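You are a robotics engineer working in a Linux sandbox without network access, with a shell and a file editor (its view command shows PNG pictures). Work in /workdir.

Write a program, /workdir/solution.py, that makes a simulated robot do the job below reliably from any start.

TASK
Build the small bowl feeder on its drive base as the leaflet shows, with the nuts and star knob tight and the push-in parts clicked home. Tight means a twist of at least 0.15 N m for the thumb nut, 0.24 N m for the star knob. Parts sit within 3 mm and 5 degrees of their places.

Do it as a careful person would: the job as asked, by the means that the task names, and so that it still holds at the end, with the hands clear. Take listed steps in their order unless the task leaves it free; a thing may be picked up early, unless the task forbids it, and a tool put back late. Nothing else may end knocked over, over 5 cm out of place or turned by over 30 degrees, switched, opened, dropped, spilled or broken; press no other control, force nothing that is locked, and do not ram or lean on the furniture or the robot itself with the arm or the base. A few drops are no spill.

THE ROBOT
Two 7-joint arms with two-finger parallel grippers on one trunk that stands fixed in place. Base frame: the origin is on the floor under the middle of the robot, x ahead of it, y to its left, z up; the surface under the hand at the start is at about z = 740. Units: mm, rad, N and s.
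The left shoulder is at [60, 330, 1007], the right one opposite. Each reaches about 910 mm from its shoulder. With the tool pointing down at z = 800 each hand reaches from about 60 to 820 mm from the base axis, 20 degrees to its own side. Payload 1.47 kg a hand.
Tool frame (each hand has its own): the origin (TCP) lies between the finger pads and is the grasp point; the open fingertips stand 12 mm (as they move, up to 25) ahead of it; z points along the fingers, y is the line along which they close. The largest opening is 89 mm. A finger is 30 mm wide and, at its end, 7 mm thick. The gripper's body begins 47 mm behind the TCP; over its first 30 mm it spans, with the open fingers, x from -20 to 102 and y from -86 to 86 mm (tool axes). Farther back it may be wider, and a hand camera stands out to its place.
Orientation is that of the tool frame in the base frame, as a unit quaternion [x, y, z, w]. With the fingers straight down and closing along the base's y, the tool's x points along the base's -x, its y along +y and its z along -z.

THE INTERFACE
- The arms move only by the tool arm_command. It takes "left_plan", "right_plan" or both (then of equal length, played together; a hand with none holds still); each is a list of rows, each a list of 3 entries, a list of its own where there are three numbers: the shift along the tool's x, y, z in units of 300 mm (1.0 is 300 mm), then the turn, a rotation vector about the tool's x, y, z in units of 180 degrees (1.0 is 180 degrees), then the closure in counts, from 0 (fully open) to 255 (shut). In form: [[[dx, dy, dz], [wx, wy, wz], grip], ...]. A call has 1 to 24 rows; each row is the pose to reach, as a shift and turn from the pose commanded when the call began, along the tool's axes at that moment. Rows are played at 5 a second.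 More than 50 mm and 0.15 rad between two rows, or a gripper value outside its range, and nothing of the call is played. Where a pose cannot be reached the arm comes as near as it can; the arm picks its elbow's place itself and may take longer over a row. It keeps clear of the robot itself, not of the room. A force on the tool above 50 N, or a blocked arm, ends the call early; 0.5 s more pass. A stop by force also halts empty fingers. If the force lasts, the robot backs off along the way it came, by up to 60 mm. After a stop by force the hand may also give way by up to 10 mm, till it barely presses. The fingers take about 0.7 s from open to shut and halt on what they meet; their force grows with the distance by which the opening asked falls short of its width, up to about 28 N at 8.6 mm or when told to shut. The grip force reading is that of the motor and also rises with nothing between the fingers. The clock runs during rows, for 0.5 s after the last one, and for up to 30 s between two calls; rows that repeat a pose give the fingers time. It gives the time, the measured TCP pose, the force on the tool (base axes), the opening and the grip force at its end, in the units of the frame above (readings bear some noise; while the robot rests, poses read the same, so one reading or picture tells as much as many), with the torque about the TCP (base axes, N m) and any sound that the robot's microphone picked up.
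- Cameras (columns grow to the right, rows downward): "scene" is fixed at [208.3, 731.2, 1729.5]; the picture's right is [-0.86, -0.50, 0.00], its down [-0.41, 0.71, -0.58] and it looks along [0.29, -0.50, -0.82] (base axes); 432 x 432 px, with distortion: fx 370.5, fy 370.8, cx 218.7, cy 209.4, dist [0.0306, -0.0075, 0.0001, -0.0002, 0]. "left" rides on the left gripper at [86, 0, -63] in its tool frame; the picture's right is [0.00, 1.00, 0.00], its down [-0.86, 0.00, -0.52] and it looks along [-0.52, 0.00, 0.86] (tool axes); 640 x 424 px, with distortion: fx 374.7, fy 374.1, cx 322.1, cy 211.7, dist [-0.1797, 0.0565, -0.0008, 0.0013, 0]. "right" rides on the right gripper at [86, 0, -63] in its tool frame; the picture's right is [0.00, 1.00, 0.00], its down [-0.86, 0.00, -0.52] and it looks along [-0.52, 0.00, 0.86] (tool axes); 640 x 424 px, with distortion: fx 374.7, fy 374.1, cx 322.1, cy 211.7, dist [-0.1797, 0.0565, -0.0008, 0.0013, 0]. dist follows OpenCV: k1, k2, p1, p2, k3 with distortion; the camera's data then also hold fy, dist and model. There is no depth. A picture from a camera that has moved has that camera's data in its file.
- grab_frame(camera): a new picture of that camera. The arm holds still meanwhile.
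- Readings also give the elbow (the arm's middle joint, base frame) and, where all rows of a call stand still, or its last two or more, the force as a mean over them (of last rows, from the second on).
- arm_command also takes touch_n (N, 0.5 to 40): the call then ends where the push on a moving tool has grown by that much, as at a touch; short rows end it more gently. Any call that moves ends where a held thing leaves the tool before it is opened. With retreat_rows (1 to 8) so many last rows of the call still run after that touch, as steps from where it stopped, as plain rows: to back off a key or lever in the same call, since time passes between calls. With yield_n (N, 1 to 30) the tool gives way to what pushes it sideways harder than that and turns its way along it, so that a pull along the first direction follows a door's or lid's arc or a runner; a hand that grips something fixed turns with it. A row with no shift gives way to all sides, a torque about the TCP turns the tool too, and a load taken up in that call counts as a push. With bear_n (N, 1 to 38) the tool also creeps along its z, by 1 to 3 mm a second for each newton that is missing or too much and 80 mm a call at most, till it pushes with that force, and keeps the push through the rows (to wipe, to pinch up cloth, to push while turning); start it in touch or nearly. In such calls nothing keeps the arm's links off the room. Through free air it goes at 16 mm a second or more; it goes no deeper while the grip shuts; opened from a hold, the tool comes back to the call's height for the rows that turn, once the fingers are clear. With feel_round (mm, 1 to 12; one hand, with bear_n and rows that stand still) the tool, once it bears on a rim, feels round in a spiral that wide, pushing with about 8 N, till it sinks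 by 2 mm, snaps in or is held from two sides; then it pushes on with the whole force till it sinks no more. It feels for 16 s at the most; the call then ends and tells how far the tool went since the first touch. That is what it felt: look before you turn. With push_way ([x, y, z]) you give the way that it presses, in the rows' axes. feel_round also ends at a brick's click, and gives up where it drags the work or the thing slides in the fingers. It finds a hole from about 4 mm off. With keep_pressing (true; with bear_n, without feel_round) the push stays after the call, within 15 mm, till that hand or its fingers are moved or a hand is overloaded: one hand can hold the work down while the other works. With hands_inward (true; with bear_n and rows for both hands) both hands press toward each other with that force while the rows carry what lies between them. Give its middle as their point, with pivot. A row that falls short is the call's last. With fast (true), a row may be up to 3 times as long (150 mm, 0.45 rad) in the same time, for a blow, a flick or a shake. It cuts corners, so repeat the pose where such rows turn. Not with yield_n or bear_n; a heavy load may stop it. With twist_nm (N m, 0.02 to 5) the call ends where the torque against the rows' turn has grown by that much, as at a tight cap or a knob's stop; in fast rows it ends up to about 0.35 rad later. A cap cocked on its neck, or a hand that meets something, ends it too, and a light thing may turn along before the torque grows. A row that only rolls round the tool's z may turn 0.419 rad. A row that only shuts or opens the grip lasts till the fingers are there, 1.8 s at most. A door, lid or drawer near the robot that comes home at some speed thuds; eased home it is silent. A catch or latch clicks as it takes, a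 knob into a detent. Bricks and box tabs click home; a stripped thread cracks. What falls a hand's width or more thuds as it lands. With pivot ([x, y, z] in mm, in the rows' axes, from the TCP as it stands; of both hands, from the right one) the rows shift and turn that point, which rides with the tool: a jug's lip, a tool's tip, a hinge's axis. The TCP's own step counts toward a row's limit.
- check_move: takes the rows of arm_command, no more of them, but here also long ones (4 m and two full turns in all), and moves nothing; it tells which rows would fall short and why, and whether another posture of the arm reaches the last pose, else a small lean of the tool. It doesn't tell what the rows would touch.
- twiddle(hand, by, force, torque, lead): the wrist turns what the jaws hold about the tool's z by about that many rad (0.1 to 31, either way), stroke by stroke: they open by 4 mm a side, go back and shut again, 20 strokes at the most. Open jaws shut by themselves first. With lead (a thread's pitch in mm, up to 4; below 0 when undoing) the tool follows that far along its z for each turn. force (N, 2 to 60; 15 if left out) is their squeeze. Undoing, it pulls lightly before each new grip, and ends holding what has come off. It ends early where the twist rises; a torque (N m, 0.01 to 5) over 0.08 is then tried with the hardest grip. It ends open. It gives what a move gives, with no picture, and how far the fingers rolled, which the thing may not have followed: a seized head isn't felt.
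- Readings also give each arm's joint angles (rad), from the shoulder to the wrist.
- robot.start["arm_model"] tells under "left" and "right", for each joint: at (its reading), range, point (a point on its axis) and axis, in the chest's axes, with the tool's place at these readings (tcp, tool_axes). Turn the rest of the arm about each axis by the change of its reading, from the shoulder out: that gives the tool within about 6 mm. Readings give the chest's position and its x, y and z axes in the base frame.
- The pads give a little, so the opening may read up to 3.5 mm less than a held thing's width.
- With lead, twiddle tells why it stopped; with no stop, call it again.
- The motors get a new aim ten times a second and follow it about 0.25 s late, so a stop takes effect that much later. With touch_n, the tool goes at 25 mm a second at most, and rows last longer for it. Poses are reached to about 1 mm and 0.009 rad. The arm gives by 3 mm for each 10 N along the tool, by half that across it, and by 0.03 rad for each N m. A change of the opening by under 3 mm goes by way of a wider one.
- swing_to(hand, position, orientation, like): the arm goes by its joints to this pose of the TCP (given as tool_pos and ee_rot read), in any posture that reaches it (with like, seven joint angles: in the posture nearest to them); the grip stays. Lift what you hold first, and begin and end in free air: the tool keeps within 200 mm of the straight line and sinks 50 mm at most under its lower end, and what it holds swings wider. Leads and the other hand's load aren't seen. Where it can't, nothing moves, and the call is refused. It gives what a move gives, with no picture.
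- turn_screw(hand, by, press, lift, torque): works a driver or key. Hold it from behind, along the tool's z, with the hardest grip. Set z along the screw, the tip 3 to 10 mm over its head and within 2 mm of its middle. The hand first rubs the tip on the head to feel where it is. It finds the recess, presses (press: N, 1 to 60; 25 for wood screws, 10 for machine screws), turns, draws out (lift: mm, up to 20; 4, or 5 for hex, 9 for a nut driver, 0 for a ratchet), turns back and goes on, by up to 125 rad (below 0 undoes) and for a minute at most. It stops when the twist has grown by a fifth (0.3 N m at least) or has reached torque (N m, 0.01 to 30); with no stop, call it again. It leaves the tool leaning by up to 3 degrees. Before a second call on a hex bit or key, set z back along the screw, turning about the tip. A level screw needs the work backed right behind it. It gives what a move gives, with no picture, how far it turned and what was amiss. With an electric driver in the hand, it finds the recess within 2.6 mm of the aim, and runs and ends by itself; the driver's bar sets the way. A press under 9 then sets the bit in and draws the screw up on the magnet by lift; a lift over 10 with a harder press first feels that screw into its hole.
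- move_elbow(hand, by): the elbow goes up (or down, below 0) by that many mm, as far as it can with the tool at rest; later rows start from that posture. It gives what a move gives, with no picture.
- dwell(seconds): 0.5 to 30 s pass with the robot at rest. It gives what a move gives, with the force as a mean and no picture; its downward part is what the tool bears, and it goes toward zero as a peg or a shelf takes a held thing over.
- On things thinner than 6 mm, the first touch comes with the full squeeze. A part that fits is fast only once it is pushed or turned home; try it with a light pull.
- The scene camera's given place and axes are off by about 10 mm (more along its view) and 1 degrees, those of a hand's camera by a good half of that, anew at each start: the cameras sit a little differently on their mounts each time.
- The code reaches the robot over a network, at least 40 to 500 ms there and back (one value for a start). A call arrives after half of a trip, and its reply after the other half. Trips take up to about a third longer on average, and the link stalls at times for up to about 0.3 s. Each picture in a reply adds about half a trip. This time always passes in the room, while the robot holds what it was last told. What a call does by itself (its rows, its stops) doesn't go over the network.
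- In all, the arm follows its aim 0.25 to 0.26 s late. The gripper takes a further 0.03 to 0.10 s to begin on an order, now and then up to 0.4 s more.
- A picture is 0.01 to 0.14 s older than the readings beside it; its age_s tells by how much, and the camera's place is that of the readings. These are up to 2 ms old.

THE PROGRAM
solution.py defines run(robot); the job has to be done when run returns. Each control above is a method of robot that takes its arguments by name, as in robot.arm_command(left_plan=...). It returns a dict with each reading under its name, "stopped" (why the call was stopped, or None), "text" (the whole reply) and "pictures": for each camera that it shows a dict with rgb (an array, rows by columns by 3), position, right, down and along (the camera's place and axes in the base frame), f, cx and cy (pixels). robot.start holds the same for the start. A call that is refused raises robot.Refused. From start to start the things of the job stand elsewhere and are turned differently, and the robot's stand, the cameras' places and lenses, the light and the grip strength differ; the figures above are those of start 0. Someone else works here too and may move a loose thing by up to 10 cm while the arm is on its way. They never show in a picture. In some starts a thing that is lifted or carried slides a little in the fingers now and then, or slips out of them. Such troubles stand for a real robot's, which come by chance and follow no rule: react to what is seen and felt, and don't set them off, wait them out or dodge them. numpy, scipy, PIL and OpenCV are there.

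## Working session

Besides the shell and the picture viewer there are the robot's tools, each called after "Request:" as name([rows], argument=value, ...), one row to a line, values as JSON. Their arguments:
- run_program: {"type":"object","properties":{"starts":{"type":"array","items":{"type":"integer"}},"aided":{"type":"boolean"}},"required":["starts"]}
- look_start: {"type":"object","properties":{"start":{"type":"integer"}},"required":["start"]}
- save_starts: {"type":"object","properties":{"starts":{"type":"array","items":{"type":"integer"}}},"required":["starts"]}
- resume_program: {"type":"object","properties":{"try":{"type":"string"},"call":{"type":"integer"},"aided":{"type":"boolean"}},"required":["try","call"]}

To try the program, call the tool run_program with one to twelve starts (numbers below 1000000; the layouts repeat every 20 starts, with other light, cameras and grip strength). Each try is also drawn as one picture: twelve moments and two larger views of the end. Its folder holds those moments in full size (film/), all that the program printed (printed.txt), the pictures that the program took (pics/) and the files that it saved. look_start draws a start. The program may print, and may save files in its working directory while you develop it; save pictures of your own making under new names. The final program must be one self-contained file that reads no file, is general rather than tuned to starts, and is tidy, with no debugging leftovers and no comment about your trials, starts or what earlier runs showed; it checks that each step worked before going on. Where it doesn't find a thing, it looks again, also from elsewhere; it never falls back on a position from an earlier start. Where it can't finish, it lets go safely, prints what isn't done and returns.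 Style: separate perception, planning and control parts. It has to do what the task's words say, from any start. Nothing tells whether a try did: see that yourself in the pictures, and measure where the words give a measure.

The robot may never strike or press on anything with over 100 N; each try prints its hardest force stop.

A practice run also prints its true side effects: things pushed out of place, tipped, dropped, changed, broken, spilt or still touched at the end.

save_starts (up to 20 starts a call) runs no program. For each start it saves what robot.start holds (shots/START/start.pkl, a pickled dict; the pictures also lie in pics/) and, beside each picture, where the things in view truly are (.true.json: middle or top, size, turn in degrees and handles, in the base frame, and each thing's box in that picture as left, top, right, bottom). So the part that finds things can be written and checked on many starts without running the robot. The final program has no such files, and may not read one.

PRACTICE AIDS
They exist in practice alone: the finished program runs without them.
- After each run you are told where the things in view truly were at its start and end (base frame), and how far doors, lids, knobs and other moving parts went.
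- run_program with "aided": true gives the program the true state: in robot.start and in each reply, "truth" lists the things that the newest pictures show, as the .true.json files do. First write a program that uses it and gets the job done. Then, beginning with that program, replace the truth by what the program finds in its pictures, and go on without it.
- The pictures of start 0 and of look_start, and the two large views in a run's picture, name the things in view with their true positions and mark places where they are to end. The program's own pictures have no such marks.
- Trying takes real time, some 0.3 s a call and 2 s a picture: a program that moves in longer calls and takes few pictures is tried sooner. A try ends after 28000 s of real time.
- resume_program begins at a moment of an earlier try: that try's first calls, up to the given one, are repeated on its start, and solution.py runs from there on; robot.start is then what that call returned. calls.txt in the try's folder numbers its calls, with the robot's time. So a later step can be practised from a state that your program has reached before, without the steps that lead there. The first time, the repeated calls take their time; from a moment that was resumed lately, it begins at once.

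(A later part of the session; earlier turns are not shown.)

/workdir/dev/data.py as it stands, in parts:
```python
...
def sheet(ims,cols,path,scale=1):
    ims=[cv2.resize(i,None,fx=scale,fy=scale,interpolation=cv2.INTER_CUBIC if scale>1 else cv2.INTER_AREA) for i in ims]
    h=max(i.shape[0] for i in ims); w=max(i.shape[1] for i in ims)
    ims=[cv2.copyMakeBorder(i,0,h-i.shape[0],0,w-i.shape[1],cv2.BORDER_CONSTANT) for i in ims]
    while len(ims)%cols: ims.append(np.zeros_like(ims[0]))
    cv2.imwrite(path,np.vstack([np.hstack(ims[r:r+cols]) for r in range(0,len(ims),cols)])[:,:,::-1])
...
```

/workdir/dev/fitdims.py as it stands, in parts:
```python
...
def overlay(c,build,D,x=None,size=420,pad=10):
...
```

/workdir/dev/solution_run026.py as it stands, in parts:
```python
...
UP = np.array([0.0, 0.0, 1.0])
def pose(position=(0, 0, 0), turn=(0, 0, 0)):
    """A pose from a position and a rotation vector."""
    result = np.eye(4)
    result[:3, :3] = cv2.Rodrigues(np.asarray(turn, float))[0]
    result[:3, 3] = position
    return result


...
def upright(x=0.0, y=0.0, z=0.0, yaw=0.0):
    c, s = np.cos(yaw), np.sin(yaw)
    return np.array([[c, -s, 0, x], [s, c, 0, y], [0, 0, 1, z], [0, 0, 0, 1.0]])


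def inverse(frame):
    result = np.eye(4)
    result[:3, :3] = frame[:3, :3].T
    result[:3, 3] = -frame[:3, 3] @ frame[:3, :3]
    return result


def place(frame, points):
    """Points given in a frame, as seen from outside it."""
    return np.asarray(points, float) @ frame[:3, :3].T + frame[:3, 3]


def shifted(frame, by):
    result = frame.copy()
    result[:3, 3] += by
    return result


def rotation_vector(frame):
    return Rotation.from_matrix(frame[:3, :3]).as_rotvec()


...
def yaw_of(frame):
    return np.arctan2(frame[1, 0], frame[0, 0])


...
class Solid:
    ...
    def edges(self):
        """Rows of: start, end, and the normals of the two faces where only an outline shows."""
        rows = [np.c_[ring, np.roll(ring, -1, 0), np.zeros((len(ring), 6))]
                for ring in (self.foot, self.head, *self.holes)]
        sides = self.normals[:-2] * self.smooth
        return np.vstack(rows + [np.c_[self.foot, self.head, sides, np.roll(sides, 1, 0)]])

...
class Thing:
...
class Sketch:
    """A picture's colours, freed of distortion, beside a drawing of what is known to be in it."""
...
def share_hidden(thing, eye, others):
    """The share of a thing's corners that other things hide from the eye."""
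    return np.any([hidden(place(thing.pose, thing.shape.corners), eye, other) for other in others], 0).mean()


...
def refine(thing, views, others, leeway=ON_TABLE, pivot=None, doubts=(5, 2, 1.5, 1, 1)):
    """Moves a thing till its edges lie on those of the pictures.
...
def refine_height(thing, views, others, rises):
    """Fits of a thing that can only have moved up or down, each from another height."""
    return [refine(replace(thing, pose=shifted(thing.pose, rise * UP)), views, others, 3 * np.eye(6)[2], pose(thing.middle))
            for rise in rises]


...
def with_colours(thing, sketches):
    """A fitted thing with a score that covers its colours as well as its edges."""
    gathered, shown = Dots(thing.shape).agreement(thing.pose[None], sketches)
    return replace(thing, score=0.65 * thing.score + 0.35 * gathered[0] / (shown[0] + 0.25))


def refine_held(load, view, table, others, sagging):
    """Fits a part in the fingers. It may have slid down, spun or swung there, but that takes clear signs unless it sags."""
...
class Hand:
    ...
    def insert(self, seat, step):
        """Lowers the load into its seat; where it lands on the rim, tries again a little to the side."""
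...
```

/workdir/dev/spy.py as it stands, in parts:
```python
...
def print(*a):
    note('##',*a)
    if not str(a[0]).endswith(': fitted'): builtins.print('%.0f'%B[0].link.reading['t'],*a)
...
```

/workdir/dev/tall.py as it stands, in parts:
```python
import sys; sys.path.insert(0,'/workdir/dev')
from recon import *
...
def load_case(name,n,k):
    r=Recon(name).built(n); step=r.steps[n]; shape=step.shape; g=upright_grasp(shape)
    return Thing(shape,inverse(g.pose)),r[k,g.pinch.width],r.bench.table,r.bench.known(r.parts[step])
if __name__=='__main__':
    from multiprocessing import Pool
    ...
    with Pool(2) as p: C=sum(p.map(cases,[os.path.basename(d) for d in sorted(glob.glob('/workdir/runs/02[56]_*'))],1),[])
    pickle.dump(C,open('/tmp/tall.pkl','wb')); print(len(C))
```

```bash
cd /workdir; cat > /tmp/h.py <<'E'
import sys; sys.path.insert(0,'/workdir/dev')
from tall import *
C=pickle.load(open('/tmp/tall.pkl','rb'))+[('026_start78',18,98),('026_start86',14,82),('026_start86',14,85),('026_start79',18,172),('026_start79',18,175)]
@cache
def head_of(shape):
    head=replace(shape); head.edges=shape.edges[shape.edges[:,[2,5]].min(1)>shape.height/2]; return head
def one(c):
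    load,v,table,others=load_case(*c); shape=load.shape; T=v.tool
    old=refine_held(load,v,table,others,False)
    gripped=replace(load,pose=T@load.pose); pivot=upright(*T[:3,3],yaw_of(T))
    fits=refine_height(Thing(head_of(shape),gripped.pose),[v],others,range(0,-28,-3))
    fits=sorted([(f.score,f.pose[2,3]-gripped.pose[2,3],f.seen) for f in fits],reverse=True)
    second=[f for f in fits if abs(f[1]-fits[0][1])>2][:1]
    s='%s %d %d old %s %.2f hid %.2f | head %.2f dz %.1f seen %d'%(c[0][2:3]+c[0][-2:],c[1],c[2],(old.pose-load.pose)[:3,3].round(0),old.score,share_hidden(gripped,v.eye,others),*fits[0])+''.join(' / %.2f %.1f %d'%f for f in second)
    im=overlay(v,[replace(gripped,pose=shifted(gripped.pose,fits[0][1]*UP))],1,others=others)[90:,270:380].copy()
    cv2.putText(im,c[0][-2:]+' %d'%c[2],(2,15),0,0.5,(255,255,0),1)
    return s,im
if __name__=='__main__':
    from multiprocessing import Pool
    cv2.setNumThreads(1)
    with Pool(2) as p: R=p.map(one,C)
    for s,_ in R: print(s)
    sheet([r[1] for r in R],18,'/tmp/v1.png')
E
time OMP_NUM_THREADS=1 python /tmp/h.py
```

```text
562 14 72 old [-0.  0.  0.] 0.20 hid 0.33 | head 0.24 dz 0.3 seen 312 / 0.13 -2.4 317
562 15 77 old [ 0. -0.  0.] 0.28 hid 0.00 | head 0.26 dz 1.0 seen 288 / 0.15 -15.5 287
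562 18 90 old [0. 0. 0.] 0.38 hid 0.50 | head 0.33 dz -0.2 seen 140 / 0.04 -26.5 145
565 14 68 old [0. 0. 0.] 0.26 hid 0.33 | head 0.29 dz 0.0 seen 249 / 0.19 -3.0 277
565 15 73 old [ 0. -0.  0.] 0.28 hid 0.00 | head 0.25 dz 0.7 seen 237 / 0.19 -2.4 271
565 18 86 old [-0.  0.  0.] 0.41 hid 0.50 | head 0.37 dz -0.3 seen 128 / 0.11 -8.9 150
566 14 68 old [-0.  0.  0.] 0.23 hid 0.33 | head 0.23 dz -0.6 seen 291 / 0.12 -5.1 286
566 15 73 old [-2. -1.  3.] 0.40 hid 0.00 | head 0.18 dz 0.4 seen 288 / 0.10 -2.5 294
566 18 86 old [0. 0. 0.] 0.42 hid 0.00 | head 0.28 dz -0.6 seen 136 / 0.05 -4.3 143
569 14 68 old [0. 0. 0.] 0.30 hid 0.33 | head 0.36 dz 1.4 seen 218 / 0.19 -3.0 291
569 15 73 old [-0. -0.  0.] 0.34 hid 0.00 | head 0.24 dz -0.2 seen 236 / 0.11 -2.8 291
569 18 86 old [0. 0. 0.] 0.43 hid 0.00 | head 0.27 dz -0.3 seen 155 / 0.18 -8.4 161
571 14 68 old [-0.  0.  0.] 0.10 hid 0.33 | head 0.14 dz 0.2 seen 216 / 0.09 -20.2 244
571 15 73 old [-3.  1.  4.] 0.36 hid 0.00 | head 0.17 dz -0.4 seen 231 / 0.11 -20.2 244
571 18 86 old [ 0. -0.  0.] 0.35 hid 0.50 | head 0.35 dz -0.3 seen 133 / 0.11 -14.4 140
572 14 68 old [0. 0. 0.] 0.26 hid 0.33 | head 0.36 dz 0.5 seen 165 / 0.16 -2.2 212
572 15 73 old [-0.  0.  0.] 0.28 hid 0.00 | head 0.28 dz 1.2 seen 153 / 0.12 -2.0 212
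572 18 86 old [0. 0. 0.] 0.44 hid 0.00 | head 0.07 dz -1.8 seen 174 / 0.06 0.8 101
573 14 68 old [-0. -0.  0.] 0.33 hid 0.33 | head 0.35 dz 0.7 seen 218 / 0.22 -2.3 278
573 15 73 old [0. 0. 0.] 0.40 hid 0.00 | head 0.52 dz 0.7 seen 218 / 0.31 -2.9 285
573 18 94 old [0. 0. 0.] 0.46 hid 0.00 | head 0.32 dz -0.8 seen 144 / 0.10 -9.1 154
574 14 68 old [0. 0. 0.] 0.16 hid 0.33 | head 0.18 dz 0.8 seen 286 / 0.11 -1.9 294
574 15 73 old [-0.  0.  0.] 0.26 hid 0.00 | head 0.20 dz 0.7 seen 286 / 0.12 -13.9 276
574 18 86 old [0. 0. 0.] 0.38 hid 0.00 | head 0.31 dz 1.3 seen 112 / 0.05 -1.6 139
575 14 68 old [-0. -0.  0.] 0.34 hid 0.33 | head 0.29 dz 0.1 seen 204 / 0.19 -2.8 226
575 15 73 old [ 0. -0.  0.] 0.50 hid 0.00 | head 0.29 dz 0.5 seen 206 / 0.21 -2.4 221
575 18 89 old [ 0. -0.  0.] 0.38 hid 0.50 | head 0.13 dz -25.9 seen 155 / 0.11 -22.0 156
577 14 71 old [-0. -0.  0.] 0.24 hid 0.33 | head 0.30 dz 0.8 seen 303 / 0.20 -2.3 306
577 15 76 old [-0.  0.  0.] 0.32 hid 0.00 | head 0.41 dz 0.9 seen 303 / 0.21 -1.8 304
577 18 91 old [-0.  0.  0.] 0.55 hid 0.00 | head 0.42 dz 1.6 seen 115 / 0.16 -6.9 153
580 14 79 old [-0.  0.  0.] 0.19 hid 0.33 | head 0.26 dz 1.0 seen 301 / 0.11 -1.9 304
580 15 84 old [-2. -1.  3.] 0.40 hid 0.00 | head 0.28 dz 0.5 seen 302 / 0.18 -2.4 303
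580 18 97 old [0. 0. 0.] 0.33 hid 0.50 | head 0.38 dz 0.0 seen 137 / 0.09 -8.5 153
663 14 68 old [-0. -0.  0.] 0.25 hid 0.33 | head 0.18 dz -0.8 seen 231 / 0.08 -16.0 304
663 15 73 old [-0. -0.  0.] 0.43 hid 0.00 | head 0.24 dz 0.8 seen 219 / 0.13 -2.1 238
663 18 86 old [-0. -0.  0.] 0.43 hid 0.50 | head 0.38 dz 0.5 seen 154 / 0.14 -13.3 158
664 14 68 old [-0. -0.  0.] 0.30 hid 0.33 | head 0.41 dz -0.2 seen 277 / 0.25 -2.7 275
664 15 73 old [-0.  0.  0.] 0.34 hid 0.00 | head 0.41 dz 0.4 seen 277 / 0.25 -1.9 273
664 18 88 old [0. 0. 0.] 0.46 hid 0.00 | head 0.35 dz 0.0 seen 127 / 0.14 -3.7 138
667 14 73 old [-0.  0.  0.] 0.32 hid 0.33 | head 0.36 dz 1.9 seen 176 / 0.18 -2.5 212
667 15 78 old [ 0. -0.  0.] 0.42 hid 0.00 | head 0.24 dz 0.6 seen 194 / 0.17 -2.2 212
667 18 95 old [0. 0. 0.] 0.44 hid 0.50 | head 0.37 dz -0.1 seen 149 / 0.13 -7.9 156
670 14 72 old [0. 0. 0.] 0.21 hid 0.33 | head 0.37 dz 1.8 seen 224 / 0.16 -3.1 318
670 15 77 old [-0.  0.  0.] 0.35 hid 0.00 | head 0.35 dz 0.6 seen 270 / 0.21 -14.8 289
670 18 90 old [0. 0. 0.] 0.42 hid 0.50 | head 0.40 dz 1.4 seen 125 / 0.13 -27.3 145
676 14 80 old [-0. -0.  0.] 0.22 hid 0.33 | head 0.26 dz 1.5 seen 313 / 0.18 -1.2 317
676 15 85 old [0. 0. 0.] 0.35 hid 0.00 | head 0.43 dz 0.9 seen 315 / 0.23 -3.2 323
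676 18 100 old [-0.  0.  0.] 0.40 hid 0.00 | head 0.30 dz 1.2 seen 146 / 0.08 -7.9 164
678 14 79 old [0. 0. 0.] 0.13 hid 0.33 | head 0.16 dz -0.8 seen 253 / 0.09 -5.6 259
678 15 84 old [-0. -0.  0.] 0.08 hid 0.00 | head 0.16 dz 0.3 seen 238 / 0.09 -6.7 258
678 18 97 old [-0.  0.  0.] 0.19 hid 0.50 | head 0.32 dz -19.0 seen 135 / 0.23 -8.1 140
679 14 114 old [ 0. -0.  0.] 0.23 hid 0.33 | head 0.25 dz 0.8 seen 171 / 0.13 -1.8 208
679 15 119 old [-0.  0.  0.] 0.27 hid 0.00 | head 0.25 dz 0.5 seen 176 / 0.13 -13.7 315
679 18 171 old [0. 0. 0.] 0.29 hid 0.00 | head 0.12 dz 1.4 seen 97 / 0.08 -6.7 166
681 14 69 old [-0.  0.  0.] 0.20 hid 0.33 | head 0.19 dz 1.2 seen 254 / 0.13 -19.5 275
681 15 74 old [0. 0. 0.] 0.30 hid 0.00 | head 0.18 dz -1.3 seen 291 / 0.13 -13.5 282
681 18 89 old [-0.  0.  0.] 0.52 hid 0.00 | head 0.33 dz 0.4 seen 127 / 0.09 -7.9 152
682 14 78 old [ 0. -0.  0.] 0.34 hid 0.33 | head 0.35 dz 1.6 seen 222 / 0.17 -3.4 301
682 15 83 old [-0. -0.  0.] 0.39 hid 0.00 | head 0.28 dz 0.2 seen 237 / 0.19 -19.6 297
682 18 107 old [ 0. -0.  0.] 0.45 hid 0.00 | head 0.30 dz 0.4 seen 158 / 0.11 -2.4 163
685 14 72 old [ 0. -0.  0.] 0.37 hid 0.33 | head 0.38 dz 0.2 seen 275 / 0.28 -2.5 273
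685 15 77 old [-0.  0.  0.] 0.50 hid 0.00 | head 0.52 dz 0.9 seen 275 / 0.29 -1.8 273
685 18 90 old [-0.  0.  0.] 0.44 hid 0.50 | head 0.35 dz 0.2 seen 127 / 0.20 -9.7 145
686 14 81 old [-0.  0.  0.] 0.19 hid 0.33 | head 0.27 dz -18.9 seen 272 / 0.27 -26.2 263
691 14 68 old [-0. -0.  0.] 0.29 hid 0.33 | head 0.34 dz 0.8 seen 256 / 0.23 -2.4 308
691 15 73 old [0. 0. 0.] 0.38 hid 0.00 | head 0.26 dz 0.1 seen 268 / 0.18 -3.0 306
691 18 88 old [ 0. -0.  0.] 0.42 hid 0.50 | head 0.30 dz 0.0 seen 142 / 0.13 -12.7 152
678 18 98 old [-26.  -3.  11.] 0.25 hid 0.00 | head 0.30 dz -2.2 seen 135 / 0.16 -12.2 139
686 14 82 old [ 5.  1. -0.] 0.22 hid 0.00 | head 0.46 dz -25.9 seen 264 / 0.30 -22.3 270
686 14 85 old [ 8.  1. -1.] 0.36 hid 0.24 | head 0.38 dz 1.3 seen 196 / 0.24 -1.5 219
679 18 172 old [-0. -0.  2.] 0.28 hid 0.00 | head 0.18 dz 2.3 seen 91 / 0.11 -5.9 166
679 18 175 old [-0. -0.  0.] 0.32 hid 0.50 | head 0.16 dz 0.7 seen 102 / 0.14 -7.6 164
real	0m35.189s
user	1m4.326s
sys	0m0.245s
```

View /tmp/v1.png

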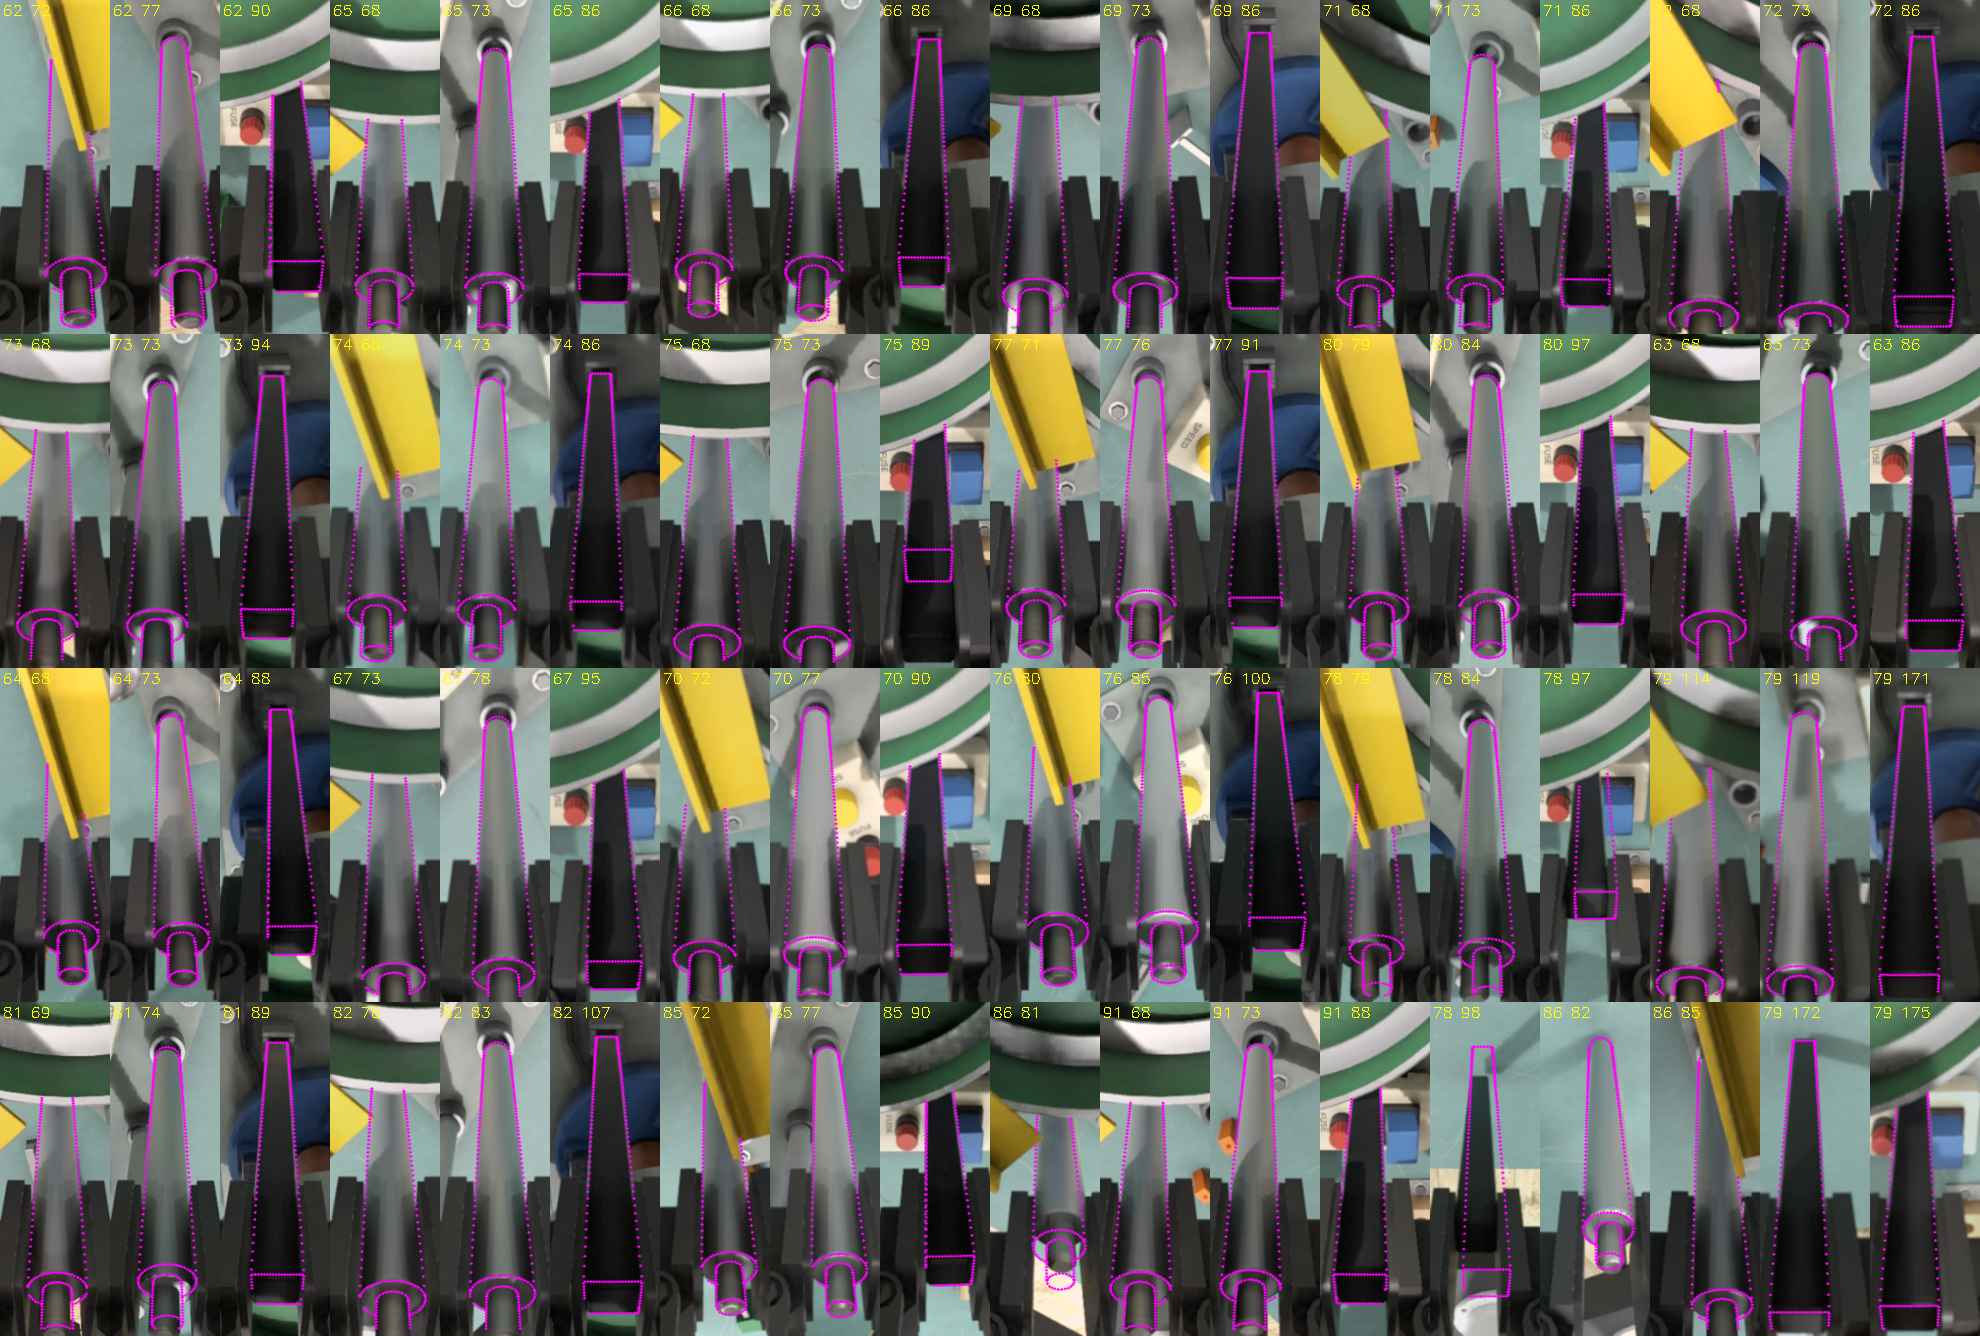

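```bash
cd /workdir; cat > /tmp/h.py <<'E'
import sys; sys.path.insert(0,'/workdir/dev')
from tall import *
C=pickle.load(open('/tmp/tall.pkl','rb'))+[('026_start78',18,98),('026_start86',14,82),('026_start86',14,85),('026_start79',18,172),('026_start79',18,175)]
@cache
def ends_of(shape):
    ends=replace(shape); ends.edges=shape.edges[abs(shape.edges[:,2]-shape.edges[:,5])<20]; return ends
def hanging(load,v,table,others):
    shape=load.shape; T=v.tool; sketch=Sketch(v,table,others)
    gripped=Thing(ends_of(shape),T@load.pose); pivot=upright(*place(T,(0,0,12)),yaw_of(T))
    def fit(slide,swing,leeway):
        start=replace(gripped,pose=pivot@pose(turn=(0,swing,0))@pose((0,0,-slide))@inverse(pivot)@gripped.pose)
        return with_colours(refine(start,[v],others,np.array([0.3,0.5,2,0.01,leeway,0.01]),pivot,(2.5,2,1.5,1)),[sketch])
    steady=fit(0,0,0.005)
    fits=[fit(s,a,0.03) for s in range(0,30,4) for a in np.linspace(-0.25,0.25,11)]
    def ang(f): return rotation_vector(inverse(pivot)@f.pose@inverse(gripped.pose)@pivot)[1]
    best=max(fits,key=lambda f:f.score-0.3*abs(ang(f)))
    return steady,best,ang(best),place(best.pose,(0,0,shape.height))-place(gripped.pose,(0,0,shape.height))
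def one(c):
    load,v,table,others=load_case(*c); T=v.tool; t0=time.time()
    hid=share_hidden(replace(load,pose=T@load.pose),v.eye,others)
    steady,best,a,d=hanging(load,v,table,others)
    s='%s %d %3d hid %.1f steady %.2f best %.2f swing %5.2f head %4.1f %.1fs'%(c[0][2:3]+c[0][-2:],c[1],c[2],hid,steady.score,best.score,a,np.linalg.norm(d),time.time()-t0)
    im=overlay(v,[Thing(load.shape,best.pose)],1,others=others)[90:,270:380].copy()
    cv2.putText(im,c[0][-2:]+' %d'%c[2],(2,15),0,0.5,(255,255,0),1)
    return s,im,hid<0.1 or np.linalg.norm(d)>3
if __name__=='__main__':
    from multiprocessing import Pool
    cv2.setNumThreads(1)
    with Pool(2) as p: R=[r for r in p.map(one,C) if r[2]]
    for r in R: print(r[0])
    sheet([r[1] for r in R],18,'/tmp/v1.png')
E
time OMP_NUM_THREADS=1 python /tmp/h.py
```

```text
562 15  77 hid 0.0 steady 0.47 best 0.47 swing -0.00 head  0.8 1.3s
565 15  73 hid 0.0 steady 0.46 best 0.46 swing  0.01 head  1.1 1.4s
566 15  73 hid 0.0 steady 0.41 best 0.41 swing  0.01 head  0.8 1.5s
566 18  86 hid 0.0 steady 0.45 best 0.46 swing  0.01 head  1.1 1.5s
569 15  73 hid 0.0 steady 0.43 best 0.43 swing  0.00 head  0.6 1.5s
569 18  86 hid 0.0 steady 0.33 best 0.43 swing -0.03 head  0.7 1.5s
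571 15  73 hid 0.0 steady 0.41 best 0.41 swing  0.01 head  1.0 1.4s
572 15  73 hid 0.0 steady 0.28 best 0.27 swing  0.00 head  0.9 1.5s
572 18  86 hid 0.0 steady 0.27 best 0.27 swing -0.00 head  0.8 1.5s
573 15  73 hid 0.0 steady 0.44 best 0.44 swing  0.00 head  0.8 1.5s
573 18  94 hid 0.0 steady 0.40 best 0.40 swing -0.00 head  0.8 1.6s
574 15  73 hid 0.0 steady 0.40 best 0.40 swing -0.00 head  0.6 1.4s
574 18  86 hid 0.0 steady 0.38 best 0.38 swing -0.00 head  1.4 1.6s
575 15  73 hid 0.0 steady 0.42 best 0.43 swing  0.00 head  0.4 1.5s
575 18  89 hid 0.5 steady 0.21 best 0.25 swing  0.05 head 26.9 1.4s
577 15  76 hid 0.0 steady 0.50 best 0.50 swing  0.01 head  1.0 1.5s
577 18  91 hid 0.0 steady 0.46 best 0.49 swing -0.05 head  1.7 1.5s
580 15  84 hid 0.0 steady 0.46 best 0.46 swing  0.01 head  0.8 1.6s
663 15  73 hid 0.0 steady 0.39 best 0.39 swing -0.00 head  0.9 1.6s
664 15  73 hid 0.0 steady 0.42 best 0.42 swing  0.01 head  0.5 1.4s
664 18  88 hid 0.0 steady 0.40 best 0.40 swing -0.00 head  0.1 1.6s
667 15  78 hid 0.0 steady 0.38 best 0.38 swing  0.01 head  0.9 1.6s
670 15  77 hid 0.0 steady 0.44 best 0.44 swing  0.01 head  0.9 1.5s
676 15  85 hid 0.0 steady 0.49 best 0.49 swing  0.00 head  0.9 1.6s
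676 18 100 hid 0.0 steady 0.39 best 0.40 swing  0.00 head  1.3 1.6s
678 15  84 hid 0.0 steady 0.19 best 0.19 swing  0.00 head  0.5 1.5s
678 18  97 hid 0.5 steady 0.06 best 0.37 swing  0.11 head 19.9 1.3s
679 15 119 hid 0.0 steady 0.34 best 0.39 swing -0.04 head  1.4 1.4s
679 18 171 hid 0.0 steady 0.26 best 0.29 swing -0.05 head  1.1 1.6s
681 15  74 hid 0.0 steady 0.35 best 0.43 swing -0.10 head  2.9 1.4s
681 18  89 hid 0.0 steady 0.46 best 0.46 swing  0.00 head  0.7 1.5s
682 15  83 hid 0.0 steady 0.31 best 0.31 swing  0.01 head  0.4 1.5s
682 18 107 hid 0.0 steady 0.39 best 0.39 swing -0.01 head  0.4 1.6s
685 15  77 hid 0.0 steady 0.50 best 0.50 swing  0.00 head  0.9 1.4s
686 14  81 hid 0.3 steady 0.13 best 0.23 swing  0.02 head 26.3 1.5s
691 15  73 hid 0.0 steady 0.43 best 0.43 swing -0.00 head  0.4 1.5s
678 18  98 hid 0.0 steady -0.05 best 0.14 swing  0.13 head  2.2 1.0s
686 14  82 hid 0.0 steady 0.07 best 0.29 swing -0.02 head 27.0 1.2s
679 18 172 hid 0.0 steady 0.15 best 0.15 swing  0.01 head  5.9 1.0s
real	1m0.806s
user	1m58.828s
sys	0m0.382s
```

```bash
cd /workdir; grep -n "pick square" runs/024_start26/trace.txt | head -1; awk '/pick square/{f=1} f' runs/024_start26/trace.txt | grep -v "identify\|seated\|check\|placed\|askew" | cut -c1-150 | head -75
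```

```text
313: 580  1861 pick square post [ 664.7 -319.8    4. ] tilt 0 yaw -0 right cost 0.1 grip 0.0 lean 0 -> 0 to [614.9   0.2  12. ] tilt 0 yaw 90
 580  1861 pick square post [ 664.7 -319.8    4. ] tilt 0 yaw -0 right cost 0.1 grip 0.0 lean 0 -> 0 to [614.9   0.2  12. ] tilt 0 yaw 90
 584  1876   confirm square post pic 89 [-0.4  5.  -0. ] 0.61
 584  1876 ## square post: it has been moved; trying again
 584  1876 pick square post [ 664.2 -314.8    4. ] tilt 0 yaw 0 right cost 0.1 grip 0.0 lean 0 -> 0 to [614.9   0.2  12. ] tilt 0 yaw 90
 587  1881   confirm square post pic 90 [-0.   0.1 -0. ] 0.64
 590  1888   gripped 14.1
 593  1895   held pic 91 [-4.4 -0.4  0.6] [ 0.3 -3.  -0.4] 0.48 734
 594  1899     feel 3 [ 0.2 -0.2 34.1] F [0.2, 0.2, -1.3] w 14.1 
 598  1905     feel 3 [ 0.1  0.5 31. ] F [-0.9, -0.4, 0.4] w 14.1 
 599  1907     feel 5 [ 0.1  1.  30.9] F [1.2, -0.3, 1.2] w 14.1 
 600  1908     feel 5 [-0.1  1.2 30.7] F [1.0, -0.1, 1.4] w 14.1 
 605  1916     feel 3 [-0.7  1.1 30.7] F [0.8, 0.3, 0.3] w 14.1 
 606  1918     feel 5 [-0.6  0.9 30.7] F [-0.3, 0.6, 0.7] w 14.1 
 607  1919     feel 5 [-0.5  1.  30.7] F [1.0, -0.1, -0.2] w 14.1 
 610  1926     feel 3 [ 0.1 -2.6 -2. ] F [0.0, 0.7, 0.6] w 14.1 
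 611  1928     feel 8 [ 0.1 -1.4 -2.5] F [-0.3, -0.2, 4.7] w 14.1 
 622  1948   inspect [-0.6 -9.4 -3.4] angle 10.6  (np.False_, np.False_, np.False_) 
 622  1948 pick square post [614.3  -9.2   8.6] tilt 11 yaw 91 right cost 4.7 grip 1.6 lean -15 -> -26 to [614.9   0.2  12. ] tilt 0 yaw -90
 625  1962   confirm square post pic 95 [-0.1  0.1 -0. ] 0.56
 630  1973   gripped 13.8
 633  1977   held pic 96 [-0.  0.  0.] [0. 0. 0.] 0.22 697
 634  1983     feel 3 [ 0.2 -0.1 34.4] F [-0.3, 0.1, -0.2] w 13.8 
 635  1988     feel 3 [-0.6 -0.9 -0.9] F [0.1, -1.0, -0.5] w 13.8 
 636  1989     feel 8 [-0.4 -0.  -1.3] F [-1.8, -2.2, 5.1] w 13.8 
 649  2014   inspect [-0.8 -0.4 -2.2] angle 0.9  (np.True_, np.True_, np.False_) 
 649  2014 pick square post [614.1  -0.2   9.8] tilt 1 yaw -89 left cost 0.0 grip 0.0 lean 1 -> 0 to [614.9   0.2  12. ] tilt 0 yaw -90
 655  2032   confirm square post pic 100 [ 0.3 -0.8 -0. ] 0.75
 658  2039   gripped 14.2
 661  2043   held pic 101 [-0. -0.  0.] [-0.  0. -0.] 0.27 356
 662  2047     feel 3 [-0.7 -0.5 33.3] F [0.4, -1.0, -0.9] w 14.2 
 666  2055     feel 3 [ 0.3 -0.  -2. ] F [0.7, -1.2, 0.3] w 14.2 
 667  2057     feel 8 [ 0.6  0.2 -2. ] F [-0.5, 0.6, 5.3] w 14.2 
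 679  2078   inspect [ 1.3 -1.  -6.3] angle 1.5  (np.False_, np.False_, np.False_) 
 679  2078 pick square post [616.2  -0.8   5.7] tilt 1 yaw -89 left cost 0.0 grip 0.0 lean 1 -> 0 to [614.9   0.2  12. ] tilt 0 yaw -90
 685  2093   confirm square post pic 105 [-0.  -0.4  0. ] 0.64
 690  2103   gripped 14.2
 693  2107   held pic 106 [-13.9  -0.4   5.9] [ 0.3 -9.4  0.1] 0.45 463
 694  2112     feel 3 [ 1.6  1.2 34.1] F [0.4, 0.1, -0.5] w 14.2 
 698  2119     feel 3 [-0.3  0.4 19.4] F [0.5, 0.2, -0.7] w 14.2 
 699  2121     feel 8 [-0.3  0.1 19.4] F [0.4, -0.2, 0.5] w 14.2 
 700  2124     feel 12 [-0.3  0.8 19.3] F [-0.5, -0.8, 0.9] w 14.2 
 701  2127     feel 16 [-0.3 -0.5 19.2] F [-0.1, 0.4, 0.9] w 14.2 
 702  2131     feel 20 [ 0.6 -2.1 17.3] F [-0.2, 0.2, -0.9] w 14.2 
 703  2136     feel 26 [ 0.6 -5.2  7.6] F [-2.4, -2.0, 19.4] w 14.2 
 716  2158   inspect [-0.2 -1.   4.7] angle 4.9 lost (np.True_, np.False_, np.False_) 
 716  2158   relocate square post pic 110 [614.8  -0.8  16.7] tilt 1 yaw -95
 738  2238   relocated square post [556.6 -68.8  71.9] tilt 112 yaw -73 pic 115 
 738  2238 pick square post [556.6 -68.8  71.9] tilt 112 yaw -73 right cost 11.7 grip 1.6 lean -43 -> 69 to [614.9   0.2  12. ] tilt 0 yaw 90
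 741  2256   confirm square post pic 116 [ 0.1  0.3 -0. ] 0.76
 745  2265   gripped 13.8
 749  2277   held pic 117 [7.7 0.1 4.2] [-0.2 -0.7 -0.2] 0.51 318
 750  2280     feel 3 [-0.6  0.4 33.9] F [-0.5, 0.6, -0.8] w 13.8 
 754  2286     feel 3 [ 0.7  0.6 23.6] F [-0.3, 0.0, 0.9] w 13.8 
 755  2288     feel 8 [ 0.2  2.  23.2] F [-0.9, 0.4, 0.2] w 13.8 
 756  2290     feel 12 [ 0.3  1.  23.2] F [0.0, -0.2, 0.9] w 13.8 
 757  2293     feel 16 [ 0.3  5.3 22.3] F [0.3, 0.2, 0.6] w 13.8 
 758  2297     feel 20 [ 1.   9.6 20.7] F [-1.1, 0.0, 0.7] w 13.8 
 759  2302     feel 26 [ 1.4 14.3  6.8] F [-6.7, -1.6, 23.6] w 14.4 
 773  2327   inspect [ -0.2 -10.7   0.6] angle 11.2  (np.False_, np.False_, np.False_) 
 773  2327 pick square post [614.7 -10.6  12.6] tilt 11 yaw 91 right cost 4.8 grip 1.6 lean -15 -> -26 to [614.9   0.2  12. ] tilt 0 yaw -90
 776  2340   confirm square post pic 121 [ 1.2 -0.3  0. ] 0.35
 779  2348 ## square post: the fingers met something on their way in; trying again
 779  2348 pick square post [615.9 -10.9  12.6] tilt 11 yaw 91 right cost 4.8 grip 1.6 lean 10 -> 21 to [614.9   0.2  12. ] tilt 0 yaw 90
 783  2363 ## square post: the square post is not where it was; trying again
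 783  2363   relocate square post pic 123 [615.9 -10.9  12.6] tilt 11 yaw 91
 805  2440   relocated square post [660.6  -9.2  20.9] tilt 94 yaw -1 pic 128 
 805  2440 pick square post [660.6  -9.2  20.9] tilt 94 yaw -1 right cost 29.4 grip 0.6 lean -12 -> -30 to [ 388.5 -375.3    6.5] tilt 75 yaw -120
 809  2482   confirm square post pic 129 [ 1.1  0.9 -0. ] 0.54
 814  2492   gripped 14.0
 818  2502   held pic 130 [-1.2  0.   2. ] [-0.  0.  0.] 0.61 336
 823  2510   set down [ 389.9 -376.1    0. ] tilt 0 yaw -119 0.20 lost
 823  2510   relocate square post pic 132 [ 389.9 -376.1    0. ] tilt 0 yaw -119
 848  2578   relocated square post [ 389.2 -376.6    6.7] tilt 90 yaw 146 pic 137 
 848  2578 pick square post [ 389.2 -376.6    6.7] tilt 90 yaw 146 right cost 10.8 grip 3.4 lean 21 -> -69 to [614.9   0.2  12. ] tilt 0 yaw -90
 851  2599   confirm square post pic 138 [-0.4 -0.9  0. ] 0.74
```

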